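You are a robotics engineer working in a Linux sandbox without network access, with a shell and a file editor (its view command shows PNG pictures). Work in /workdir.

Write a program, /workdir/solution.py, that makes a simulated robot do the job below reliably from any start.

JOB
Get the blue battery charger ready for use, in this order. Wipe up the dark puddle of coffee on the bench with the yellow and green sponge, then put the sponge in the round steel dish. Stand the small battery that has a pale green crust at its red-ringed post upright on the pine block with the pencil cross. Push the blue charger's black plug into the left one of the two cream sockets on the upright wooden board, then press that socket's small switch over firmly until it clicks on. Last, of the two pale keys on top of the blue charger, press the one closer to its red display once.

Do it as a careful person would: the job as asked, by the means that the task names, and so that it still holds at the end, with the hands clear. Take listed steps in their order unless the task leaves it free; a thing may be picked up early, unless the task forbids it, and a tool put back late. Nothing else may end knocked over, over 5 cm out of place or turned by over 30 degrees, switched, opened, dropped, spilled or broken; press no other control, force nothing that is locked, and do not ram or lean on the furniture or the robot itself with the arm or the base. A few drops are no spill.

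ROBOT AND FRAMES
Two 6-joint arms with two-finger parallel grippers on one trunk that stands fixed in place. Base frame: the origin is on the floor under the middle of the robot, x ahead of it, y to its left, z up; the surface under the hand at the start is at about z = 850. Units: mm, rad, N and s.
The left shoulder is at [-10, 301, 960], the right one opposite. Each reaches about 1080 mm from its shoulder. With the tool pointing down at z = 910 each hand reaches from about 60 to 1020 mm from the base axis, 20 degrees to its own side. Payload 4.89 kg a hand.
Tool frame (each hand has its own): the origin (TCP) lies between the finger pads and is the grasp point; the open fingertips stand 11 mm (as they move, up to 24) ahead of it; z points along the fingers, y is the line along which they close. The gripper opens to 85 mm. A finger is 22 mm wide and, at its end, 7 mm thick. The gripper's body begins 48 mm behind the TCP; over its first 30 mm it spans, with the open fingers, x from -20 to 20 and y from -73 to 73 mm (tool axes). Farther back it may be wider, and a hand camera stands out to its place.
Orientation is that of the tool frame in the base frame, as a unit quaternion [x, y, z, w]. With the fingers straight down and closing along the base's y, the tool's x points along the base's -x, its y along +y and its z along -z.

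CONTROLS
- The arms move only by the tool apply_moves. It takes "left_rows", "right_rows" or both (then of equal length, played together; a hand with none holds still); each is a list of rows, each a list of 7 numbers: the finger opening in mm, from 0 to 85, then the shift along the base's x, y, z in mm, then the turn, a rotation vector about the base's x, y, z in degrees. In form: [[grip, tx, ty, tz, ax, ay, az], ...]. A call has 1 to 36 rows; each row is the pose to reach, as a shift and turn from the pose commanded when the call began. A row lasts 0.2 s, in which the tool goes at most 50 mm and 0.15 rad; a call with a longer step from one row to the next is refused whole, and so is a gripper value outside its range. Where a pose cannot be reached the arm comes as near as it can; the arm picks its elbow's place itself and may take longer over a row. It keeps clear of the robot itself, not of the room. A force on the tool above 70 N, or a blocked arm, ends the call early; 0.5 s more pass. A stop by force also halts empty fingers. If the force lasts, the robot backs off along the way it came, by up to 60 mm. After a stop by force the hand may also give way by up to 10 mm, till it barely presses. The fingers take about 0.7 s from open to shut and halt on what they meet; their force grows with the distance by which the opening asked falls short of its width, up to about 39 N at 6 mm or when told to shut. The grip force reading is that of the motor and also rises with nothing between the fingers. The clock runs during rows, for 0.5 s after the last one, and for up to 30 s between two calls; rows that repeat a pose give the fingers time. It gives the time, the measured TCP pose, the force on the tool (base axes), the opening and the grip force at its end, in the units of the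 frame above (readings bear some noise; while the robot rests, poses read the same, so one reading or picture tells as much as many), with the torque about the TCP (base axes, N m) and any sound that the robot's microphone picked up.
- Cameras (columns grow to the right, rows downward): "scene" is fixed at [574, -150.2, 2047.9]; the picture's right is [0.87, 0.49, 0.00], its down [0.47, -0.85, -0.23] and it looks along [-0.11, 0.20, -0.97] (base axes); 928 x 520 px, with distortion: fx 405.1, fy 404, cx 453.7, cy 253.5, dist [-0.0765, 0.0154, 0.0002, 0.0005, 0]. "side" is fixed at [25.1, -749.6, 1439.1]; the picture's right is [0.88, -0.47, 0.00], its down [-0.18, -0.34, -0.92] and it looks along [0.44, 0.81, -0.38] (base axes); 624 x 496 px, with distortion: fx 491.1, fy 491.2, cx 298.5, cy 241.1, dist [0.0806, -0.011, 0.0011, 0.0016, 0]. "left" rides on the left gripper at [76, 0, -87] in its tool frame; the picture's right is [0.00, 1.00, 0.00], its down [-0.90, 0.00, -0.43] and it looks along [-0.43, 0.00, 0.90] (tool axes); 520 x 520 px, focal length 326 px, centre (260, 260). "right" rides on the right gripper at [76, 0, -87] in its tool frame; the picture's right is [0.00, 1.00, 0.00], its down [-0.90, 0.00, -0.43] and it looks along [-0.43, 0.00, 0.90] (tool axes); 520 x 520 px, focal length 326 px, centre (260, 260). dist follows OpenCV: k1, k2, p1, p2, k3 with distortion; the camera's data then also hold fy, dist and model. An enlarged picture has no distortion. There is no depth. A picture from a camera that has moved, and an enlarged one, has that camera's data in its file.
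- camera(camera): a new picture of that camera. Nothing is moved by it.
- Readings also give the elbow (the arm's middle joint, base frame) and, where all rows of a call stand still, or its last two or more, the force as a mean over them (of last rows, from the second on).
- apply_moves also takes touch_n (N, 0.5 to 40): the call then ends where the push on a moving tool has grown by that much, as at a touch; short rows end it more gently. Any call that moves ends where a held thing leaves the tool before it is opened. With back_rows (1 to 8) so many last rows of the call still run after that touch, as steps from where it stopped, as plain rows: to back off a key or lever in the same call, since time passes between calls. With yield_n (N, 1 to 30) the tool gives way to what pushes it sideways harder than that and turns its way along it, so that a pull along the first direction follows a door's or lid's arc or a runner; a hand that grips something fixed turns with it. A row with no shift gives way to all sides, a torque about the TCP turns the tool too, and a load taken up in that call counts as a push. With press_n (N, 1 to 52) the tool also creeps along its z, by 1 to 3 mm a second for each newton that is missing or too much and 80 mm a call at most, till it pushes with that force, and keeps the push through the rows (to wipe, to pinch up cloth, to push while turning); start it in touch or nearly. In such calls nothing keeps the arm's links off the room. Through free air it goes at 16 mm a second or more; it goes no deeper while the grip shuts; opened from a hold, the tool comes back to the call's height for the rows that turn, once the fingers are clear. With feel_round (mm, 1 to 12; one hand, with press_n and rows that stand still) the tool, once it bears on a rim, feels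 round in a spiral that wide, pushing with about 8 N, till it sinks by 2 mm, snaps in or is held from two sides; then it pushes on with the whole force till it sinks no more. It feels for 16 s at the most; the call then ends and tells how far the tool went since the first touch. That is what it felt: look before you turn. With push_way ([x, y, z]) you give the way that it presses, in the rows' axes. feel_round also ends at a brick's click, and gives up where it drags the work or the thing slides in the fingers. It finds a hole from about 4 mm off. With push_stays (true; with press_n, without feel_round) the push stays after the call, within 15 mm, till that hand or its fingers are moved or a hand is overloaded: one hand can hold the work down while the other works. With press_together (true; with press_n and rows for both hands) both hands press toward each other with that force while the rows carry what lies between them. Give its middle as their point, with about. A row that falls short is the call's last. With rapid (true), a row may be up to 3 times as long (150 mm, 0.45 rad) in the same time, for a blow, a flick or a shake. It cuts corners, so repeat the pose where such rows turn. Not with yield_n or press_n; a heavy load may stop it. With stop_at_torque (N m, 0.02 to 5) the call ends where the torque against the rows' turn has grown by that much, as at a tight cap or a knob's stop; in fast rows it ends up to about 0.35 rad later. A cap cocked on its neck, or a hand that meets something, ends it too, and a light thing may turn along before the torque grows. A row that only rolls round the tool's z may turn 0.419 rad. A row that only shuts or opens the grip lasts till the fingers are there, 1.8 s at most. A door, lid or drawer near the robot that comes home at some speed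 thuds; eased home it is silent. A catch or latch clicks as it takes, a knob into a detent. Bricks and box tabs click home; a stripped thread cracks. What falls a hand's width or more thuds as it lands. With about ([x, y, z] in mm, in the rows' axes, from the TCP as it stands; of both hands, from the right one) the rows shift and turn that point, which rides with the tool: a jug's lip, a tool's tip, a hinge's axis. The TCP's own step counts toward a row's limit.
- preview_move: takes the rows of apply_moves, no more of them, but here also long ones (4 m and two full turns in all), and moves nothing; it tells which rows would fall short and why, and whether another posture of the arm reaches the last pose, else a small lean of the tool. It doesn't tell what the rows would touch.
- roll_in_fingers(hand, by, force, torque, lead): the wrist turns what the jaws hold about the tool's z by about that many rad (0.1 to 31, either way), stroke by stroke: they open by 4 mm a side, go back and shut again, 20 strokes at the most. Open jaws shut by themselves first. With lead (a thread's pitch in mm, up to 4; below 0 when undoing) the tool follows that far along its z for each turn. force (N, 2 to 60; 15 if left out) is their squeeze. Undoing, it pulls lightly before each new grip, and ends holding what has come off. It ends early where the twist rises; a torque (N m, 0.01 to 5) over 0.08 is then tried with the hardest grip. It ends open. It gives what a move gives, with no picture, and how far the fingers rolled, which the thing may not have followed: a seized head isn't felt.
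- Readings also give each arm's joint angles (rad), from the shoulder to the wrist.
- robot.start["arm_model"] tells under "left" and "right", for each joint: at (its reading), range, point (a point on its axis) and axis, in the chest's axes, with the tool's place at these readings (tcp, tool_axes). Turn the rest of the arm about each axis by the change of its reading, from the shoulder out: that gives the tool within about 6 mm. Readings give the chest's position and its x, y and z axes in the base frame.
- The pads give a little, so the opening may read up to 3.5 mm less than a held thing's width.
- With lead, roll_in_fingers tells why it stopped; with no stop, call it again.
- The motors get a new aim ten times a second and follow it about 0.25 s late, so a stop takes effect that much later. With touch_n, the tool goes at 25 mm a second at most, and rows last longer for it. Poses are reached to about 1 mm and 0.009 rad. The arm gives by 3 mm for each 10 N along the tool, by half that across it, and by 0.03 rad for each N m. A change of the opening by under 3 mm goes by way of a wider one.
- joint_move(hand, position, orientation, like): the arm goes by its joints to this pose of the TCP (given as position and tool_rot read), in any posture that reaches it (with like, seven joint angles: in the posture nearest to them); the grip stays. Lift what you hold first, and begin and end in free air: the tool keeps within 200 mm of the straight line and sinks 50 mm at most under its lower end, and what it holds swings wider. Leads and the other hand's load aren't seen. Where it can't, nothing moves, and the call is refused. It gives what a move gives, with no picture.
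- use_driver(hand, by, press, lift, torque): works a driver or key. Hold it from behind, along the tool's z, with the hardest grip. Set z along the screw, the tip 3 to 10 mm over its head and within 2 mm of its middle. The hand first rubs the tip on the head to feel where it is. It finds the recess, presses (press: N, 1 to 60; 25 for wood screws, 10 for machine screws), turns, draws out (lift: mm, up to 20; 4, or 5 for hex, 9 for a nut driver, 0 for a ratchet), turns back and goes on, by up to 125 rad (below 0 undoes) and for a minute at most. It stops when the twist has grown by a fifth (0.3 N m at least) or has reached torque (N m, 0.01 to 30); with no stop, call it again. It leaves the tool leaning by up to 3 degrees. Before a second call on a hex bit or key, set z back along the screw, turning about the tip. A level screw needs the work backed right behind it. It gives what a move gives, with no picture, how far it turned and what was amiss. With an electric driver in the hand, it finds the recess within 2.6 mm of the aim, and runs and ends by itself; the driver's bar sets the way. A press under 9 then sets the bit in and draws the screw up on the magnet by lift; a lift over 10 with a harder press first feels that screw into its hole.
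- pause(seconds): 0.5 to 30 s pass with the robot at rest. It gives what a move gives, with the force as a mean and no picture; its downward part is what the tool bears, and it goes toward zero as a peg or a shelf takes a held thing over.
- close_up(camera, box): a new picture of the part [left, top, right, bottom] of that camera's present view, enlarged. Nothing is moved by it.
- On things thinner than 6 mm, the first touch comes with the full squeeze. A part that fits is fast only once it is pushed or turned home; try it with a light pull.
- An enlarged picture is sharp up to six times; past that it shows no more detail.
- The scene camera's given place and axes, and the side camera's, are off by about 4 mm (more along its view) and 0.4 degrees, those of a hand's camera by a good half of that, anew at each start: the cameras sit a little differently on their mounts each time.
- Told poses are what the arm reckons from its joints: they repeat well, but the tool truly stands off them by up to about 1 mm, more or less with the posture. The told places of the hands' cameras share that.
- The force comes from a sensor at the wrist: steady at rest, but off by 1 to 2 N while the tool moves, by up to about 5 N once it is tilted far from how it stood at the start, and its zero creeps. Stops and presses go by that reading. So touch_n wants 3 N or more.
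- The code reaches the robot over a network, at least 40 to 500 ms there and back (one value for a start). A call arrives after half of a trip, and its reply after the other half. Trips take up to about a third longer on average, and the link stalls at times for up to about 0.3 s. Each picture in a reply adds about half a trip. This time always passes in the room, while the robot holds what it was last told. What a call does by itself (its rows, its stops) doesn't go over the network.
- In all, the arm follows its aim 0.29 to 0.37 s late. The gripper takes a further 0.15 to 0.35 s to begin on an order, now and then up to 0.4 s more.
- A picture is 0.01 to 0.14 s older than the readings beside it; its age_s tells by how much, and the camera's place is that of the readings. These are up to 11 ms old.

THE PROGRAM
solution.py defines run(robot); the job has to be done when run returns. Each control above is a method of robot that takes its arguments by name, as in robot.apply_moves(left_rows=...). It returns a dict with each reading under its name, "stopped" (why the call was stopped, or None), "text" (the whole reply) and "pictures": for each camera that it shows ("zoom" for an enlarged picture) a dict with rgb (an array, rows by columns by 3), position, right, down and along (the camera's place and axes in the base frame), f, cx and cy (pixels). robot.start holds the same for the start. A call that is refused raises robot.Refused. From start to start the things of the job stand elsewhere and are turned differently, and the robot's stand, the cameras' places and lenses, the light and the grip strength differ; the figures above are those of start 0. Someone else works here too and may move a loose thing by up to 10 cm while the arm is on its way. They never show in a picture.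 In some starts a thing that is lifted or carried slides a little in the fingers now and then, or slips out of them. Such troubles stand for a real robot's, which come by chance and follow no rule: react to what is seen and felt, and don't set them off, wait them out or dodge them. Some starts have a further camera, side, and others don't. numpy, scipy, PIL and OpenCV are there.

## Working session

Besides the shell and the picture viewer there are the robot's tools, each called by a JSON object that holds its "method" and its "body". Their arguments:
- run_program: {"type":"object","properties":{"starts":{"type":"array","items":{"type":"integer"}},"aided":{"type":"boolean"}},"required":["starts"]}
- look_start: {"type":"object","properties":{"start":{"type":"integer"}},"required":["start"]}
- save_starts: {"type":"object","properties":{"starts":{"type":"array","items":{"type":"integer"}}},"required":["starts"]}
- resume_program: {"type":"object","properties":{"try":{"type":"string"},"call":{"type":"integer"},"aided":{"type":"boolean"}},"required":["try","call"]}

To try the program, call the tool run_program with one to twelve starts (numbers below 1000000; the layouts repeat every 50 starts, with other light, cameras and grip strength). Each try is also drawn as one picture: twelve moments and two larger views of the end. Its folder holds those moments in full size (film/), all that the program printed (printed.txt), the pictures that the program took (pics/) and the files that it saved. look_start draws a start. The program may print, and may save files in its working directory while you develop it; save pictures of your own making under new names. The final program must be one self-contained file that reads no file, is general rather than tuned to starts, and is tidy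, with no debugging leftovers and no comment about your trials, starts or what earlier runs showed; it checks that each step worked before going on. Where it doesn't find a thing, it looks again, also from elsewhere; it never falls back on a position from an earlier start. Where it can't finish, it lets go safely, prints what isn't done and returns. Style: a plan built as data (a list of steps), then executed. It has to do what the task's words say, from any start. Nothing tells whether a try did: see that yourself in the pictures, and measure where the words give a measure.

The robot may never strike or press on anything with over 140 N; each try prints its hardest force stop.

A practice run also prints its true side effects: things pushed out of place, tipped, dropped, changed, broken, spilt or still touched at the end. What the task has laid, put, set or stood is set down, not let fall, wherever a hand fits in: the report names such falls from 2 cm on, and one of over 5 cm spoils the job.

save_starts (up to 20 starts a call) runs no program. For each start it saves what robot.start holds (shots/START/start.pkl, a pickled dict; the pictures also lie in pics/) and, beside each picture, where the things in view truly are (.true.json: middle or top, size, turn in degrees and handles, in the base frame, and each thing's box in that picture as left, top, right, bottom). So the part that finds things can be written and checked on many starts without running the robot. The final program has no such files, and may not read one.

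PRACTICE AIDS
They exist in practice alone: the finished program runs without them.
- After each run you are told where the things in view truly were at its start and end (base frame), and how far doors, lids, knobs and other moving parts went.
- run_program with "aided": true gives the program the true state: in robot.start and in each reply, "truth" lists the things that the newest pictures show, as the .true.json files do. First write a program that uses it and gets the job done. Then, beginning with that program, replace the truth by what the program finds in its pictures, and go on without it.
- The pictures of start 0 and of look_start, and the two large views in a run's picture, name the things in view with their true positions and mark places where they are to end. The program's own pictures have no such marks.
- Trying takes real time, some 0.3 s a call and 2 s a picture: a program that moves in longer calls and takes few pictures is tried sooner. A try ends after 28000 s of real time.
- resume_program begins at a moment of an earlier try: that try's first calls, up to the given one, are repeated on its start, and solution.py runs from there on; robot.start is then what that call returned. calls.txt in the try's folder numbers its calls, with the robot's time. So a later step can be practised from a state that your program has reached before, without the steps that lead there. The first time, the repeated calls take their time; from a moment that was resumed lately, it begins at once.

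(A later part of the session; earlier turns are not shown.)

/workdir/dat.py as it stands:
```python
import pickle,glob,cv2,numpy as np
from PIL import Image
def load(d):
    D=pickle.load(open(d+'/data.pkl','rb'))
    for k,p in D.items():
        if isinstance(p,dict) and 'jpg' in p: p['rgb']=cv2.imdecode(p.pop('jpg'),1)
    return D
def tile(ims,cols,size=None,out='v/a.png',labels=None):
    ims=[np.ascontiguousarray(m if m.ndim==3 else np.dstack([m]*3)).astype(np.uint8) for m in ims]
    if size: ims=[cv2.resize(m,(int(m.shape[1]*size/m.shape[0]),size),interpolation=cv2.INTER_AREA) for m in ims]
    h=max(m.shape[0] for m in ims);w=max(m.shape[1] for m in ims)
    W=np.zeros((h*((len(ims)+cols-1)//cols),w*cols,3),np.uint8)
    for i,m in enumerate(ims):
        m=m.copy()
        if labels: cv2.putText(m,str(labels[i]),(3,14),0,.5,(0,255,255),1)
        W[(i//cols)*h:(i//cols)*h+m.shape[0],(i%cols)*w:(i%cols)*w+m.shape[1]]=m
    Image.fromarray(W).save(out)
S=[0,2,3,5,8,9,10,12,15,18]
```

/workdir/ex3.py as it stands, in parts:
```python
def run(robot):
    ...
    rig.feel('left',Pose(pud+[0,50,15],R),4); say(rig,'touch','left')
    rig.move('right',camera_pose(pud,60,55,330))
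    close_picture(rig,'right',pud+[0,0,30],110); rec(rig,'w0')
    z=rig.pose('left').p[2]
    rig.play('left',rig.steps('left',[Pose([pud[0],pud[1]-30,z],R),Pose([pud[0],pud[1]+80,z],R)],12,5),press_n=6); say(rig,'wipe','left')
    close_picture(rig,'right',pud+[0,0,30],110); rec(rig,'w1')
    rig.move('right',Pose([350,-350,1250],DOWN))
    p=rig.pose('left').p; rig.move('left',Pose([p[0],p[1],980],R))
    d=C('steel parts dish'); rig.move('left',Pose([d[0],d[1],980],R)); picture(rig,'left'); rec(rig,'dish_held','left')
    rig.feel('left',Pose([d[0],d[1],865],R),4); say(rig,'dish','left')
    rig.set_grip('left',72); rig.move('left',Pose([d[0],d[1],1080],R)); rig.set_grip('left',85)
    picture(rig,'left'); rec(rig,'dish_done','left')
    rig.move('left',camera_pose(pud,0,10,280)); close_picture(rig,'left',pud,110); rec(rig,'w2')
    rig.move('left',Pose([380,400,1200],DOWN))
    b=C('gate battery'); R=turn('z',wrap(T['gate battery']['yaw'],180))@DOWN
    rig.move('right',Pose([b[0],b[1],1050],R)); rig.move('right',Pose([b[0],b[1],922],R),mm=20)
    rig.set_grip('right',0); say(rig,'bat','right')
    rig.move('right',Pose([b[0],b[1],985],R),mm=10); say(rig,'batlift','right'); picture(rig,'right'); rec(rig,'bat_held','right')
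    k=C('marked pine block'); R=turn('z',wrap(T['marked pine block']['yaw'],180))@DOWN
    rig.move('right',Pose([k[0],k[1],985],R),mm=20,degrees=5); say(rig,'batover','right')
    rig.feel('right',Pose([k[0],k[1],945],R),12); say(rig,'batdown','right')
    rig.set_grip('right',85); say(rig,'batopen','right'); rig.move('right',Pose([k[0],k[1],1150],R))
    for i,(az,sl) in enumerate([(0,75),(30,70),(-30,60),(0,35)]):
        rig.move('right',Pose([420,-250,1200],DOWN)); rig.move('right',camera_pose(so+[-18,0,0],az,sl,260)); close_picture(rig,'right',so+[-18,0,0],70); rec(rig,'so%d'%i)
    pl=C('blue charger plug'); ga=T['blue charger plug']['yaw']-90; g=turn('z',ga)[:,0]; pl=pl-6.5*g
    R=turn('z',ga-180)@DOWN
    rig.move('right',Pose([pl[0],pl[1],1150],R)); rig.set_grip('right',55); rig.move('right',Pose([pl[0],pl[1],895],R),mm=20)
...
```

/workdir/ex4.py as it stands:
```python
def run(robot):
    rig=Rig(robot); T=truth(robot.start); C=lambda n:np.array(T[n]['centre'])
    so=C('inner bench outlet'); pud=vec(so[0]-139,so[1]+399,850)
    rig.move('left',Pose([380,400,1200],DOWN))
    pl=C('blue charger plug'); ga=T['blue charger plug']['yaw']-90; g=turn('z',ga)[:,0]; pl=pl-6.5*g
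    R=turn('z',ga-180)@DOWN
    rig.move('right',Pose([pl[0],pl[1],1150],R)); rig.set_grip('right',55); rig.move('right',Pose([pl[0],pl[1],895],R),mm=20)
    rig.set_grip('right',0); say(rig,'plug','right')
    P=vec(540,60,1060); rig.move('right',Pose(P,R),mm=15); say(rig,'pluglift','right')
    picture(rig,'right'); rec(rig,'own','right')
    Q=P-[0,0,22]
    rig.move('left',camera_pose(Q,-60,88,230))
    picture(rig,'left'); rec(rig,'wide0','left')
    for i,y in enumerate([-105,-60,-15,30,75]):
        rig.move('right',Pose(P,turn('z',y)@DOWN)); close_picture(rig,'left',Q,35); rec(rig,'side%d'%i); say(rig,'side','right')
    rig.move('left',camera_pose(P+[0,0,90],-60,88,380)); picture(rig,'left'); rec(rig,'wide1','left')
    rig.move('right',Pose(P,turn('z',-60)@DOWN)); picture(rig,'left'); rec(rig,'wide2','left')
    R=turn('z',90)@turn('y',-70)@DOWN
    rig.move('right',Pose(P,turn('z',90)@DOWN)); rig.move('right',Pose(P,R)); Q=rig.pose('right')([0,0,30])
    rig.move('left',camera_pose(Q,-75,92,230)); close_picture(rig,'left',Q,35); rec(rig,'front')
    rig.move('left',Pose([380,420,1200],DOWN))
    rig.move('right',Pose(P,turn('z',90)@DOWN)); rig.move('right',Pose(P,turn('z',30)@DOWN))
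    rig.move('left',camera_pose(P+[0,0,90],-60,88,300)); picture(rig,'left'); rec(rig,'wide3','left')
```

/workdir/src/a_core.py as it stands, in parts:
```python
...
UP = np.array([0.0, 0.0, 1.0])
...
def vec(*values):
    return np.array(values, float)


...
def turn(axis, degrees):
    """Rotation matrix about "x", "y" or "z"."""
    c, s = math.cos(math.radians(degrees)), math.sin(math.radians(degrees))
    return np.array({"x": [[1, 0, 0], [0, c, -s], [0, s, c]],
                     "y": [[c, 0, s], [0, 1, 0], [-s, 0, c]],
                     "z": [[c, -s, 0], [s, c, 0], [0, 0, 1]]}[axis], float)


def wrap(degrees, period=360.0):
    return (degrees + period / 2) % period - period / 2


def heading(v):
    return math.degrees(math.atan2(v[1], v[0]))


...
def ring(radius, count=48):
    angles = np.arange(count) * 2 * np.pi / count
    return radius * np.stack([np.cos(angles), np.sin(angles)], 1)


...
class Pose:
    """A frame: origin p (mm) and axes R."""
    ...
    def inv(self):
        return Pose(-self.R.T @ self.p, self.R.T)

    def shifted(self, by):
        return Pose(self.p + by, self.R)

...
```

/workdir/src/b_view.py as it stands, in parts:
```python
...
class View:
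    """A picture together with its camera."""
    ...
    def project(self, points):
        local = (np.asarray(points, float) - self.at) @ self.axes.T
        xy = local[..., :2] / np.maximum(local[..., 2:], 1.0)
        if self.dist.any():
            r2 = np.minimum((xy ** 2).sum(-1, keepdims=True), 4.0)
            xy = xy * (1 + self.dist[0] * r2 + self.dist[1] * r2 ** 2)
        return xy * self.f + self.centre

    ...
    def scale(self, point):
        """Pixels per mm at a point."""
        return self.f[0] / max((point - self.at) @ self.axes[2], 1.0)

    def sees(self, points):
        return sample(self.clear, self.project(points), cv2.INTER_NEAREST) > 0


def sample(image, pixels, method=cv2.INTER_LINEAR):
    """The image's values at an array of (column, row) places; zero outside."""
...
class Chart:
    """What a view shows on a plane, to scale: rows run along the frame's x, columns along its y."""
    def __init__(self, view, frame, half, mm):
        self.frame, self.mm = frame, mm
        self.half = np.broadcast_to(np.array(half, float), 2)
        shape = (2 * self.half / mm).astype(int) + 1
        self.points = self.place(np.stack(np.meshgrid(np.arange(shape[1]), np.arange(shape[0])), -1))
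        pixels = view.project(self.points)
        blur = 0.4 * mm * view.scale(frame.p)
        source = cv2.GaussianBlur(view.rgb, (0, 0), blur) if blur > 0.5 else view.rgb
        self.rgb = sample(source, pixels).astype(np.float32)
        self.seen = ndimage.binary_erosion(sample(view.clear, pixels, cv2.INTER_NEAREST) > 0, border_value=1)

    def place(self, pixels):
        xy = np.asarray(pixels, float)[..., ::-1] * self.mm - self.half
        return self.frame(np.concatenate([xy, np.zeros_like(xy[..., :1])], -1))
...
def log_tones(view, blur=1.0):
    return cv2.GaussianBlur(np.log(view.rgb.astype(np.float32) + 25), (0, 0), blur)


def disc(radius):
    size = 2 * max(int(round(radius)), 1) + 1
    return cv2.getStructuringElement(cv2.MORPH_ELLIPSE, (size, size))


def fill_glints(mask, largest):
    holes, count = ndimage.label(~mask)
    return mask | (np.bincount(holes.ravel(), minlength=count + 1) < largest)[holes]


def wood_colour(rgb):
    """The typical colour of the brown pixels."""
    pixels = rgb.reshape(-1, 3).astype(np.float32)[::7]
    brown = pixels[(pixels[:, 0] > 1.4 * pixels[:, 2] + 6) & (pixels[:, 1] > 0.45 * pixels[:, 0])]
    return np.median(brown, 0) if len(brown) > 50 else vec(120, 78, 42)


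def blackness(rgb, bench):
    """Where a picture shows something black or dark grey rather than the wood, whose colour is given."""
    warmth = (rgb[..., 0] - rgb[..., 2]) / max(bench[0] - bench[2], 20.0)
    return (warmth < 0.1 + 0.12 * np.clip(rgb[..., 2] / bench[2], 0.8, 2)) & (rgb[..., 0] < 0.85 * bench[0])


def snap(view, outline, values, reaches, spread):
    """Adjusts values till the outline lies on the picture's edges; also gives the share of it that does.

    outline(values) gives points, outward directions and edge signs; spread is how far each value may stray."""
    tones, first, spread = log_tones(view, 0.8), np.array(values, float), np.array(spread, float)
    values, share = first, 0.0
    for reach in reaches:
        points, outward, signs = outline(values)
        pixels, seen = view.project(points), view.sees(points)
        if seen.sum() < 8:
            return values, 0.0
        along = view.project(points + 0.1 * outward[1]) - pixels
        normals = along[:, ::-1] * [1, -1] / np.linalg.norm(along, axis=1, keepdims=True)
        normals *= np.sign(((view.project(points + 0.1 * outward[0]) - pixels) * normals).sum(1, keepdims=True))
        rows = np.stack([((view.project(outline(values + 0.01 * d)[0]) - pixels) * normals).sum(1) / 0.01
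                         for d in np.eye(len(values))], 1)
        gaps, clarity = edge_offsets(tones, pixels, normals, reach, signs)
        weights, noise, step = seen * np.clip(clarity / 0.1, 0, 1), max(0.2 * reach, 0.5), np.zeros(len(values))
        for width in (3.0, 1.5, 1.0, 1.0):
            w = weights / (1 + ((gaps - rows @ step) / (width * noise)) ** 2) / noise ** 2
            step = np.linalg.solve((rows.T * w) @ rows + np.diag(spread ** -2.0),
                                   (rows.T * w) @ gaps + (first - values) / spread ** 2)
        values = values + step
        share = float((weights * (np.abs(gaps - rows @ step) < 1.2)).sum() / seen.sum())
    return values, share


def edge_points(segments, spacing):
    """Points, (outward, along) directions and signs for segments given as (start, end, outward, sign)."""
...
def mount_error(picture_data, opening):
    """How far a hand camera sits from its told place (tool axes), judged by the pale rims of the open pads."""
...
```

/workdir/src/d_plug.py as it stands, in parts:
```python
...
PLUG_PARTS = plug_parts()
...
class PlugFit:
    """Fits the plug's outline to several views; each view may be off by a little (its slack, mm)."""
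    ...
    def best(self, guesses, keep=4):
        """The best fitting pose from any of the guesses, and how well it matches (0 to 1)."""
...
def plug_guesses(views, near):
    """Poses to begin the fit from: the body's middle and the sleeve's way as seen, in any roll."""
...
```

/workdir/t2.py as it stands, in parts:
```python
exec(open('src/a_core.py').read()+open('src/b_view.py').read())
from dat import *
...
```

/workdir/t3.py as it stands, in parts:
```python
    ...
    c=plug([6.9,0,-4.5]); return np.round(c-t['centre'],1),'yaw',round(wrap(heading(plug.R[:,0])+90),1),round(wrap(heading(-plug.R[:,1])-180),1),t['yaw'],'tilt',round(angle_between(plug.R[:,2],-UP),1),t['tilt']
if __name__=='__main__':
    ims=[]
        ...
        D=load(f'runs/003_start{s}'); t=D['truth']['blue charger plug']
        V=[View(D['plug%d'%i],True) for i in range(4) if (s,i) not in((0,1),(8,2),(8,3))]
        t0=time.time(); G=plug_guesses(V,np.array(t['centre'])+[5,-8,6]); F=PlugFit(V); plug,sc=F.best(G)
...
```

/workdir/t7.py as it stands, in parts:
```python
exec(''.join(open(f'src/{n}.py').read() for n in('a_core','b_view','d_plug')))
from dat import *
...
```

```bash
cd /workdir
python3 - <<'E'
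s=open('t3.py').read()
s=s.replace("V=[View(D['plug%d'%i],True)","e=mount_error(D['sr'],85.1)[0]; V=[View(D['plug%d'%i],e)")
open('t3.py','w').write(s)
E
cat > t8.py <<'E'
exec(open('t3.py').read().split("if __name__")[0])
X=[];Y=[]
for s in S:
    D=load(f'runs/003_start{s}'); t=D['truth']['blue charger plug']; e=mount_error(D['sr'],85.1)[0]
    V=[View(D['plug%d'%i],e) for i in range(4) if (s,i) not in((0,1),(8,2),(8,3))]
    F=PlugFit(V); plug,sc=F.best(plug_guesses(V,np.array(t['centre'])))
    if sc<.6: continue
    for v,o in zip(V,F.offsets):
        m=np.zeros((520,520),np.uint8); P=plug.shifted(o@v.axes[:2])
        for part in PLUG_PARTS[:2]: cv2.fillConvexPoly(m,cv2.convexHull(v.project(P(part)).astype(np.int32)),1)
        rgb=cv2.GaussianBlur(v.rgb.astype(np.float32),(0,0),1.5); w=wood_colour(rgb); f=rgb/w
        ins=cv2.erode(m,disc(3))>0; out=(cv2.dilate(m,disc(4))==0)&~ndimage.binary_dilation(blackness(rgb,w),iterations=8)&(v.clear>0)
        X+=[f[ins][::20],f[out][::60]];Y+=[np.ones(len(X[-2])),np.zeros(len(X[-1]))]
X=np.vstack(X);Y=np.concatenate(Y)
im=np.zeros((500,500,3),np.uint8)
for c,y in((0,1),(1,0)):
    H=np.histogram2d(X[Y==y,0],X[Y==y,2],500,[[0,1.25],[0,1.25]])[0]; im[...,c]=np.clip(cv2.GaussianBlur(H,(0,0),1.5)*300,0,255)
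im[::40]+=40; im[:,::40]+=40
tile([im],1)
for a in(0.1,.2,.3,.4,.5,.6):
    r=min(((( (X[:,0]-a*X[:,2]<b)&(Y==0)).sum()/(Y==0).sum()*4+((X[:,0]-a*X[:,2]>=b)&(Y==1)).sum()/(Y==1).sum()),round(b,2)) for b in np.arange(-.2,.6,.01)); print(a,r)
E
python3 t8.py
```

```text
0.1 (np.float64(0.16951948785266058), np.float64(0.46))
0.2 (np.float64(0.14095723137105215), np.float64(0.4))
0.3 (np.float64(0.11019912350848454), np.float64(0.34))
0.4 (np.float64(0.0986084776585304), np.float64(0.26))
0.5 (np.float64(0.11878774855846716), np.float64(0.22))
0.6 (np.float64(0.17906204401592896), np.float64(0.16))
```

View /workdir/v/a.png

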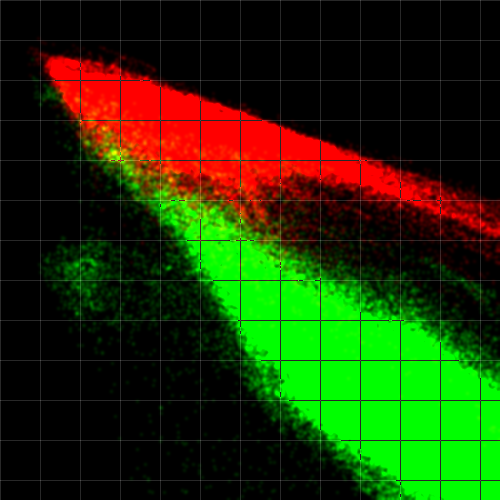

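```bash
cd /workdir; python3 - <<'E'
v=open('src/b_view.py').read()
a=v.index("def blackness"); b=v.index("def snap(")
v=v[:a]+'''def blackness(rgb, wood):
    """Where a picture shows something black or dark grey rather than the wood, whose colour is given."""
    red, blue = rgb[..., 0] / wood[0], rgb[..., 2] / wood[2]
    return (red < 0.25 + 0.38 * blue) & (red < 0.95) & (blue < 2.2 * red + 1.0)


'''+v[b:]
v=v.replace('''    def sees(self, points):''','''    def hide(self, solid):
        """Marks what a convex solid covers as not seen."""
        cv2.fillConvexPoly(self.clear, cv2.convexHull(np.clip(self.project(solid), -1e4, 1e4).astype(np.int32)), 0)

    def sees(self, points):''')
v=v.replace('''cv2.INTER_NEAREST) > 0, border_value=1)
''','''cv2.INTER_NEAREST) > 0, border_value=1)
        self.wood = wood_colour(self.rgb)
        self.tint = self.rgb / self.wood
''')
open('src/b_view.py','w').write(v)
E
cat > src/c_find.py <<'E'


# ---------------------------------------------------------------- finding things on the bench

BENCH = 850.0
BENCH_AREA = (vec(450, 60, BENCH), (280, 700))      # middle and half sizes of the part within reach
SPONGE_SIZE, BLOCK_SIZE, BATTERY_SIZE = vec(90, 60, 31), vec(200, 90, 35), vec(151, 65, 94)
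DISH_RADIUS, DISH_HEIGHT, DISH_FLOOR = 74.0, 42.0, 14.0


def ramp(values, low, high):
    return np.clip((values - low) / (high - low), 0, 1)


def flat_pose(point, yaw):
    return Pose(point, turn("z", yaw))


def chart_at(view, height, area):
    middle, half = area
    return Chart(view, Pose([middle[0], middle[1], height]), half, 2.5 if np.max(half) > 250 else 1.6)


def shape_scores(chart, likeness, depth, band):
    """How well a shape fits at each place: alike within, unlike around. depth: mm inside its outline, as a kernel."""
    score, shown = 0, 1
    for part, wanted in (((depth > 1) & (depth < 2 * band), likeness), ((depth < -2) & (depth > -band), 1 - likeness)):
        kernel = part.astype(np.float32) / part.sum()
        seen, hits = (cv2.filter2D(image.astype(np.float32), -1, kernel, borderType=cv2.BORDER_CONSTANT)
                      for image in (chart.seen, wanted * chart.seen))
        score, shown = score + hits / np.maximum(seen, 0.05), np.minimum(shown, seen)
    return (score - 1) * ramp(shown, 0.05, 0.4) * (0.9 + 0.1 * shown)


def kernel_grid(chart, radius):
    span = np.arange(-int(radius / chart.mm), int(radius / chart.mm) + 1) * chart.mm
    return np.meshgrid(span, span, indexing="ij")


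def best_rectangle(chart, likeness, size, allowed=True, band=12.0):
    """The pose and score of the rectangle that best covers what is alike."""
    x, y = kernel_grid(chart, np.hypot(*size[:2]) / 2 + band)
    best = (-1.0, None)
    for yaw in range(0, 180, 4):
        c, s = turn("z", yaw)[:2, 0]
        depth = np.minimum(size[0] / 2 - np.abs(c * x + s * y), size[1] / 2 - np.abs(c * y - s * x))
        scores = shape_scores(chart, likeness, depth, band) * allowed
        at = np.unravel_index(scores.argmax(), scores.shape)
        if scores[at] > best[0]:
            best = (float(scores[at]), flat_pose(chart.points[at], yaw))
    return best


def snap_box(view, top, size, sign, silhouette):
    """Refines the pose of a box's top face on its edges; with silhouette, a side in view counts by its foot."""
    eye, segments = top.inv()(view.at), []
    for axis in (0, 1):
        for side in (-1, 1):
            out, along = side * np.eye(3)[axis], np.eye(3)[1 - axis]
            middle = out * size[axis] / 2
            if silhouette and (eye - middle) @ out > 0:
                middle = middle - UP * size[2]
            half = along * (size[1 - axis] / 2 - 9)
            segments.append((middle - half, middle + half, out, sign))
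    points, ways, signs = edge_points(segments, 3.0)

    def outline(values):
        pose = flat_pose([values[0], values[1], top.p[2]], values[2])
        return pose(points), ways @ pose.R.T, signs
    reach = max(4.0, 6 * view.scale(top.p))
    values, share = snap(view, outline, [*top.p[:2], heading(top.R[:, 0])], (reach, 0.6 * reach, 3, 2), [8, 8, 8])
    return flat_pose([values[0], values[1], top.p[2]], values[2]), share


def greenness(chart):
    return ramp(chart.tint[..., 1] / (chart.tint[..., 0] + 0.02), 1.7, 2.1) * (chart.rgb[..., 1] > 1.1 * chart.rgb[..., 2])


def find_sponge(view, area, floor=BENCH):
    """Like the other finders: (score, pose of the top face), or None."""
    chart = chart_at(view, floor + SPONGE_SIZE[2], area)
    red, green, blue = np.moveaxis(chart.tint + 0.02, -1, 0)
    yellowness = ramp(green / red, 1.25, 1.4) * ramp(green / blue, 0.95, 1.15) * ramp(green, 1.2, 1.6)
    for likeness in (greenness(chart), yellowness):
        score, top = best_rectangle(chart, likeness, SPONGE_SIZE, band=10.0)
        if score > 0.62:
            return score, snap_box(view, top, SPONGE_SIZE - [1, 1, 0], 0, False)[0]
    return None


def find_block(view, area):
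    chart = chart_at(view, BENCH + BLOCK_SIZE[2], area)
    red, green, blue = np.moveaxis(chart.tint + 0.02, -1, 0)
    around = cv2.blur(np.clip(green, 0.5, 1.4) * chart.seen, (121, 121)) / (cv2.blur(chart.seen * 1.0, (121, 121)) + 1e-3)
    likeness = (ramp(green / (0.6 * around + 0.4), 1.05, 1.45) * ramp(green / red, 1.02, 1.12)
                * ramp(blue / red, 2.3, 1.9) * ramp(green / red, 1.7, 1.5))
    score, top = best_rectangle(chart, likeness, BLOCK_SIZE, band=16.0)
    if score < 0.4:
        return None
    top, share = snap_box(view, top, BLOCK_SIZE, 0, True)
    return (score, top) if share > 0.55 else None


def find_battery(view, area, floor=BENCH):
    """The black battery with a pale green crust beside a red ring."""
    chart = chart_at(view, floor + BATTERY_SIZE[2], area)
    red, green, blue = np.moveaxis(chart.tint + 0.02, -1, 0)
    black = blackness(chart.rgb, chart.wood)
    ringed = ndimage.distance_transform_edt(~((red > 1.7 * green) & (red > 0.7))) * chart.mm < 30
    pale = (green > 1.15) & (green > 1.3 * red) & (blue > 1.6 * red) & chart.seen
    pale = cv2.morphologyEx(pale.astype(np.uint8), cv2.MORPH_OPEN, disc(4 / chart.mm))
    labels, count = ndimage.label(pale)
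    best = None
    for label in range(1, count + 1):
        blob = labels == label
        away = ndimage.distance_transform_edt(~blob) * chart.mm
        greenish = (chart.rgb[..., 1] > chart.rgb[..., 2] * 1.06) & (green > 1.45 * red) & blob
        if not (450 < blob.sum() * chart.mm ** 2 < 2200 and greenish.sum() * chart.mm ** 2 > 120
                and ringed[blob].mean() > 0.3 and black[(away > 3) & (away < 11)].mean() > 0.4):
            continue
        offset = np.linalg.norm(chart.points - chart.points[blob].mean(0), axis=-1)
        likeness = fill_glints(black | (away < 5) | ((red > 1.7 * green) & (away < 30)), 900 / chart.mm ** 2)
        score, top = best_rectangle(chart, likeness * 1.0, BATTERY_SIZE, (offset > 18) & (offset < 52), band=10.0)
        if score > 0.4 and (best is None or score > best[0]):
            best = (score, snap_box(view, top, BATTERY_SIZE, 1, True)[0])
    return best


def find_dish(view, area):
    chart = chart_at(view, BENCH + DISH_HEIGHT, area)
    red, green, blue = np.moveaxis(chart.tint + 0.02, -1, 0)
    steel = np.maximum(ramp(blue / red, 1.2, 1.65) * ramp(blue, 0.7, 1.1), greenness(chart))
    x, y = kernel_grid(chart, DISH_RADIUS + 24)
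    scores = shape_scores(chart, steel, DISH_RADIUS - np.hypot(x, y), 24.0)
    at = np.unravel_index(scores.argmax(), scores.shape)
    if scores[at] < 0.3:
        return None
    out = np.c_[ring(1.0, 120), np.zeros(120)]
    ways = np.array([out, np.cross(UP, out)])
    tones, span = log_tones(view).mean(2), np.arange(-16, 17, 1.5)
    places = chart.points[at] + np.stack(np.meshgrid(span, span, [0]), -1).reshape(-1, 1, 3)
    inner, outer = (sample(tones, view.project(places + radius * out)) for radius in (DISH_RADIUS - 1, DISH_RADIUS + 3))
    rough = places[(np.clip(np.abs(inner - outer), 0, 0.5) * view.sees(places + DISH_RADIUS * out)).sum(1).argmax(), 0]
    values, share = snap(view, lambda v: (vec(*v, rough[2]) + DISH_RADIUS * out, ways, np.zeros(120)),
                         rough[:2], (4, 3), [5, 5])
    return (float(scores[at]), Pose([*values, rough[2]])) if share > 0.4 else None


def wetness(chart):
    """Where the bench shows the deep red-brown of coffee."""
    red, green, blue = np.moveaxis(cv2.GaussianBlur(chart.tint.astype(np.float32), (0, 0), 1.0 / chart.mm) + 0.02, -1, 0)
    return (blue < 0.6 * red) & (green < 0.84 * red) & (green > 0.42 * red) & (green < 0.8) & (red > 0.3) & chart.seen


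def find_puddle(view, area):
    """(score, pose at its middle, its points), or None."""
    chart = chart_at(view, BENCH, area)
    wet = wetness(chart).astype(np.uint8)
    cores = cv2.morphologyEx(wet, cv2.MORPH_OPEN, disc(7 / chart.mm))
    labels, count = ndimage.label(cv2.morphologyEx(cores, cv2.MORPH_CLOSE, disc(10 / chart.mm)))
    best = None
    for label in range(1, count + 1):
        blob = labels == label
        away = ndimage.distance_transform_edt(~blob) * chart.mm
        size = blob.sum() * chart.mm ** 2
        around = (away > 4) & (away < 14) & chart.seen
        if not 1200 < size < 20000 or not around.any():
            continue
        blue = chart.tint[..., 2]
        score = (1 - np.median(blue[blob]) / np.median(blue[around])) * min(1.0, size / 3500)
        if score > 0.25 and (best is None or score > best[0]):
            points = chart.points[blob | ((away < 8) & (wet > 0))]
            best = (float(score), Pose((points.min(0) + points.max(0)) / 2), points)
    return best


def find_plugs(view, area, height=BENCH + 26):
    """Places of round black things of the plug's size that lie free, as (score, point), the likeliest first."""
    chart = chart_at(view, height, area)
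    black = fill_glints(blackness(chart.rgb, chart.wood), 200 / chart.mm ** 2)
    x, y = kernel_grid(chart, 38)
    radius = np.hypot(x, y)
    scores = shape_scores(chart, black * 1.0, np.where(radius < 20, 17 - radius, np.minimum(0, 22 - radius)), 11.0)
    peaks = (scores == ndimage.maximum_filter(scores, int(40 / chart.mm))) & (scores > 0.45) & chart.seen
    return sorted(zip(scores[peaks].tolist(), chart.points[peaks]), key=lambda found: -found[0])
E
cat > t9.py <<'E'
exec(''.join(open(f'src/{n}.py').read() for n in('a_core','b_view','c_find','d_plug')))
from dat import *
import sys,time
def err(f,t):
    if f is None: return 'NONE'
    if 'corners' in t:
        c=np.array(t['corners']); e=c[1]-c[0]; e=e if np.linalg.norm(e[:2])>75 else c[2]-c[1]; y=heading(e)
    else: y=t['yaw']
    return '%.2f/%.1f/%.0f'%(f[0],np.linalg.norm(f[1].p[:2]-t['centre'][:2]),0 if 'dish' in t['name'] else wrap(heading(f[1].R[:,0])-y,180))
FN={'sponge':(find_sponge,'sponge'),'block':(find_block,'marked pine block'),'battery':(find_battery,'gate battery'),'dish':(find_dish,'steel parts dish')}
if __name__=='__main__':
  for s in S:
    D=load(f'runs/003_start{s}'); T=D['truth']; E={'left':mount_error(D['sl'],85.1)[0],'right':mount_error(D['sr'],85.1)[0]}
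    W=[View(D['sl'],E['left']),View(D['sr'],E['right']),View(D['scene'])]; t0=time.time()
    out=[]
    for k,(fn,n) in FN.items():
        c=View(D[k],E['left' if k in('sponge','dish') else 'right'])
        out.append(k[:3]+' '+' '.join(err(fn(v,BENCH_AREA),T[n]) for v in W)+' c:'+err(fn(c,(np.array(T[n]['centre'])+[20,-30,0],200)),T[n]))
    so=np.array(T['inner bench outlet']['centre']); pt={'name':'dish','centre':so+[-139,399,0],'yaw':0}
    out.append('pud '+' '.join(err(find_puddle(v,BENCH_AREA),pt) for v in W)+' c:'+err(find_puddle(View(D['puddle'],E['left']),(pt['centre'],170)),pt))
    out.append('plug '+' '.join(str([(round(a,2),int(np.linalg.norm(p[:2]-T['blue charger plug']['centre'][:2]))) for a,p in find_plugs(v,BENCH_AREA)[:2]]) for v in W).replace(' ',''))
    print(s,' | '.join(out),round(time.time()-t0))
E
python3 t9.py
```

```text
0 spo 0.91/8.4/1 0.99/3.0/-6 0.90/2.6/-1 c:1.00/4.9/1 | blo 0.59/3.1/1 0.91/2.0/0 NONE c:0.92/1.6/0 | bat NONE 0.71/1.2/1 0.90/3.7/-0 c:0.97/1.8/1 | dis 0.68/0.9/0 0.44/430.6/0 0.59/2.2/0 c:0.86/1.2/0 | pud 0.82/2.3/0 0.79/3.1/0 0.81/4.1/0 c:0.83/1.7/0 | plug [(0.7,567),(0.69,687)][(0.92,2),(0.8,375)][(0.95,4),(0.81,387)] 16
2 spo 0.98/4.7/-2 0.97/1.8/5 0.94/8.6/-2 c:0.98/0.8/-7 | blo NONE 0.96/5.5/0 0.89/9.3/-0 c:0.97/1.3/0 | bat NONE 0.63/89.1/2 0.76/94.9/2 c:0.95/85.6/1 | dis 0.69/3.4/0 NONE 0.63/4.1/0 c:0.83/2.7/0 | pud 0.82/4.0/0 0.75/2.7/0 0.76/9.4/0 c:0.82/2.8/0 | plug [(0.78,9),(0.7,489)][(0.97,4),(0.73,571)][(0.88,16),(0.73,207)] 15
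3 spo 0.99/5.8/0 NONE 0.95/7.0/-1 c:0.98/3.2/1 | blo 0.70/3.3/0 0.98/2.2/0 0.80/8.8/1 c:0.95/2.5/0 | bat NONE 0.61/4.9/1 0.73/7.9/-0 c:0.90/2.3/0 | dis 0.88/4.4/0 NONE 0.85/8.4/0 c:0.89/3.6/0 | pud 0.85/1.4/0 0.79/2.9/0 0.81/5.9/0 c:0.84/1.7/0 | plug [(0.93,4),(0.65,216)][(0.91,4),(0.78,713)][(0.88,757),(0.87,4)] 17
5 spo 1.00/4.0/0 NONE 0.97/3.9/1 c:1.00/1.7/-2 | blo 0.78/4.6/-0 0.83/2.5/-0 0.77/4.6/0 c:0.91/2.5/-0 | bat NONE 0.62/3.5/2 0.51/2.1/-0 c:0.90/3.6/-0 | dis 0.80/2.5/0 0.45/480.3/0 0.57/4.2/0 c:0.83/3.4/0 | pud 0.82/1.4/0 0.77/5.5/0 0.81/4.3/0 c:0.82/2.0/0 | plug [(0.91,10),(0.76,454)][(0.95,7),(0.82,702)][(0.96,8),(0.88,538)] 15
8 spo 0.99/2.4/-0 0.94/4.6/0 0.96/5.1/1 c:0.99/2.3/-0 | blo 0.76/1.8/0 0.89/1.7/1 0.77/7.6/0 c:0.94/1.0/1 | bat NONE 0.65/2.5/1 0.92/5.6/-0 c:0.93/0.6/1 | dis 0.66/0.9/0 0.53/299.7/0 NONE c:0.79/1.8/0 | pud 0.81/2.8/0 NONE 0.78/8.2/0 c:0.82/2.0/0 | plug [(0.78,469),(0.72,1)][(0.82,652),(0.8,6)][(0.82,11),(0.8,498)] 16
9 spo 0.83/5.7/1 0.98/3.5/-6 0.87/11.1/0 c:0.99/2.5/0 | blo 0.49/8.2/4 0.71/2.0/0 NONE c:0.91/1.7/0 | bat NONE 0.58/4.2/1 0.61/10.5/-0 c:0.97/3.4/1 | dis 0.79/2.1/0 0.89/0.5/0 0.83/12.3/0 c:0.88/3.3/0 | pud 0.79/1.4/0 0.79/1.0/0 0.80/10.1/0 c:0.78/1.3/0 | plug [(0.91,3),(0.71,562)][(0.89,2),(0.8,181)][(0.84,6),(0.72,719)] 17
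10 spo 0.90/6.2/0 0.99/2.8/-0 0.95/3.6/1 c:0.99/5.3/-0 | blo 0.56/7.4/2 0.83/0.8/0 NONE c:0.87/0.7/0 | bat NONE 0.79/28.6/-3 0.59/3.2/-0 c:0.98/1.9/-0 | dis 0.91/3.1/0 NONE NONE c:0.89/1.3/0 | pud 0.83/2.8/0 0.82/2.9/0 0.78/6.6/0 c:0.80/2.8/0 | plug [(0.9,3),(0.83,461)][(0.94,3),(0.75,182)][(0.96,1),(0.7,196)] 16
12 spo 0.98/2.0/-1 1.00/0.4/-0 0.94/10.5/1 c:0.99/5.1/-1 | blo 0.77/3.2/-1 0.94/1.0/0 0.58/524.3/-85 c:0.95/1.4/-0 | bat NONE 0.70/1.7/1 NONE c:0.98/1.0/1 | dis 0.78/2.9/0 0.72/1.4/0 0.69/7.2/0 c:0.89/2.3/0 | pud 0.77/3.1/0 0.43/2.7/0 0.78/11.1/0 c:0.79/3.0/0 | plug [(0.91,14),(0.69,242)][(0.97,11),(0.75,371)][(0.96,12),(0.74,659)] 14
15 spo 0.99/3.4/-0 0.95/5.7/-3 0.95/5.1/1 c:0.99/3.3/-0 | blo 0.82/1.1/0 0.90/3.0/0 NONE c:0.93/2.5/0 | bat NONE 0.69/2.6/0 0.68/7.1/-0 c:0.98/2.1/-0 | dis 0.91/1.0/0 0.53/326.7/0 0.53/5.2/0 c:0.89/2.1/0 | pud 0.83/1.5/0 0.80/2.5/0 0.81/3.6/0 c:0.85/1.3/0 | plug [(0.72,2),(0.68,571)][(0.95,9),(0.85,663)][(0.92,12),(0.77,565)] 16
18 spo 1.00/5.7/0 NONE 0.96/7.0/1 c:0.99/3.2/4 | blo 0.92/2.5/-0 0.96/0.9/-0 0.81/5.6/0 c:0.96/1.2/-0 | bat NONE 0.66/2.5/1 0.68/3.2/0 c:0.98/1.0/0 | dis 0.91/1.1/0 NONE 0.58/7.1/0 c:0.91/0.2/0 | pud 0.86/5.5/0 0.80/2.1/0 0.80/7.4/0 c:0.84/2.0/0 | plug [(0.88,5),(0.71,433)][(0.96,6),(0.75,698)][(0.96,6),(0.9,527)] 14
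```

```bash
cd /workdir && ls -la . src runs | head -80
```

```text
.:
total 132
drwxr-xr-x  8 agent agent  4096 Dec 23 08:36 .
drwxr-xr-x 22 root  root   4096 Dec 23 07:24 ..
-rw-r--r--  1 agent agent   903 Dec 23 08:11 dat.py
-rw-r--r--  1 agent agent   793 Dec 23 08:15 dev.py
-rw-r--r--  1 agent agent  1295 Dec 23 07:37 ex1.py
-rw-r--r--  1 agent agent  1945 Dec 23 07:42 ex2.py
-rw-r--r--  1 agent agent  3871 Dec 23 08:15 ex3.py
-rw-r--r--  1 agent agent  1622 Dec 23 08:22 ex4.py
-rw-r--r--  1 agent agent  1632 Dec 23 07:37 lib0.py
-rw-r--r--  1 agent agent   667 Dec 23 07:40 mont.py
drwxr-xr-x  2 agent agent  4096 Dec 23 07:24 pics
drwxr-xr-x 15 agent agent  4096 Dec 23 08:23 runs
drwxr-xr-x 22 agent agent  4096 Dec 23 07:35 shots
-rw-r--r--  1 agent agent   892 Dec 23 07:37 show_truth.py
-rw-r--r--  1 agent agent 16476 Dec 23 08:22 solution.py
drwxr-xr-x  2 agent agent  4096 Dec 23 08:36 src
drwxr-xr-x  3 agent agent  4096 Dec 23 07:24 start0
-rw-r--r--  1 agent agent   559 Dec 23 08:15 t1.py
-rw-r--r--  1 agent agent  1234 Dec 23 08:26 t2.py
-rw-r--r--  1 agent agent  1234 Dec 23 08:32 t3.py
-rw-r--r--  1 agent agent   929 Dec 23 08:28 t4.py
-rw-r--r--  1 agent agent   463 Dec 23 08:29 t5.py
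-rw-r--r--  1 agent agent   445 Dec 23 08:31 t6.py
-rw-r--r--  1 agent agent  1618 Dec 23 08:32 t7.py
-rw-r--r--  1 agent agent  1343 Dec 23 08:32 t8.py
-rw-r--r--  1 agent agent  1617 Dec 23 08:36 t9.py
-rw-r--r--  1 agent agent   739 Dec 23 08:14 t_kin.py
drwxr-xr-x  2 agent agent  4096 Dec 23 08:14 v

runs:
total 60
drwxr-xr-x 15 agent agent 4096 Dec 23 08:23 .
drwxr-xr-x  8 agent agent 4096 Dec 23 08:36 ..
drwxr-xr-x  4 agent agent 4096 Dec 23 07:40 002_start1
drwxr-xr-x  4 agent agent 4096 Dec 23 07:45 003_start0
drwxr-xr-x  4 agent agent 4096 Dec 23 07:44 003_start10
drwxr-xr-x  4 agent agent 4096 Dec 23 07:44 003_start12
drwxr-xr-x  4 agent agent 4096 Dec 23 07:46 003_start15
drwxr-xr-x  4 agent agent 4096 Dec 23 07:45 003_start18
drwxr-xr-x  4 agent agent 4096 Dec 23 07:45 003_start2
drwxr-xr-x  4 agent agent 4096 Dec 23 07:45 003_start3
drwxr-xr-x  4 agent agent 4096 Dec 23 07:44 003_start5
drwxr-xr-x  4 agent agent 4096 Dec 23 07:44 003_start8
drwxr-xr-x  4 agent agent 4096 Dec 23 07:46 003_start9
drwxr-xr-x  4 agent agent 4096 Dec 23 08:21 004_start8
drwxr-xr-x  4 agent agent 4096 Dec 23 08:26 005_start8

src:
total 56
drwxr-xr-x 2 agent agent  4096 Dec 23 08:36 .
drwxr-xr-x 8 agent agent  4096 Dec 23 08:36 ..
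-rw-r--r-- 1 agent agent  9586 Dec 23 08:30 a_core.py
-rw-r--r-- 1 agent agent 11053 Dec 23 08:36 b_view.py
-rw-r--r-- 1 agent agent  9349 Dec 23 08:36 c_find.py
-rw-r--r-- 1 agent agent  8587 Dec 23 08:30 d_plug.py
```

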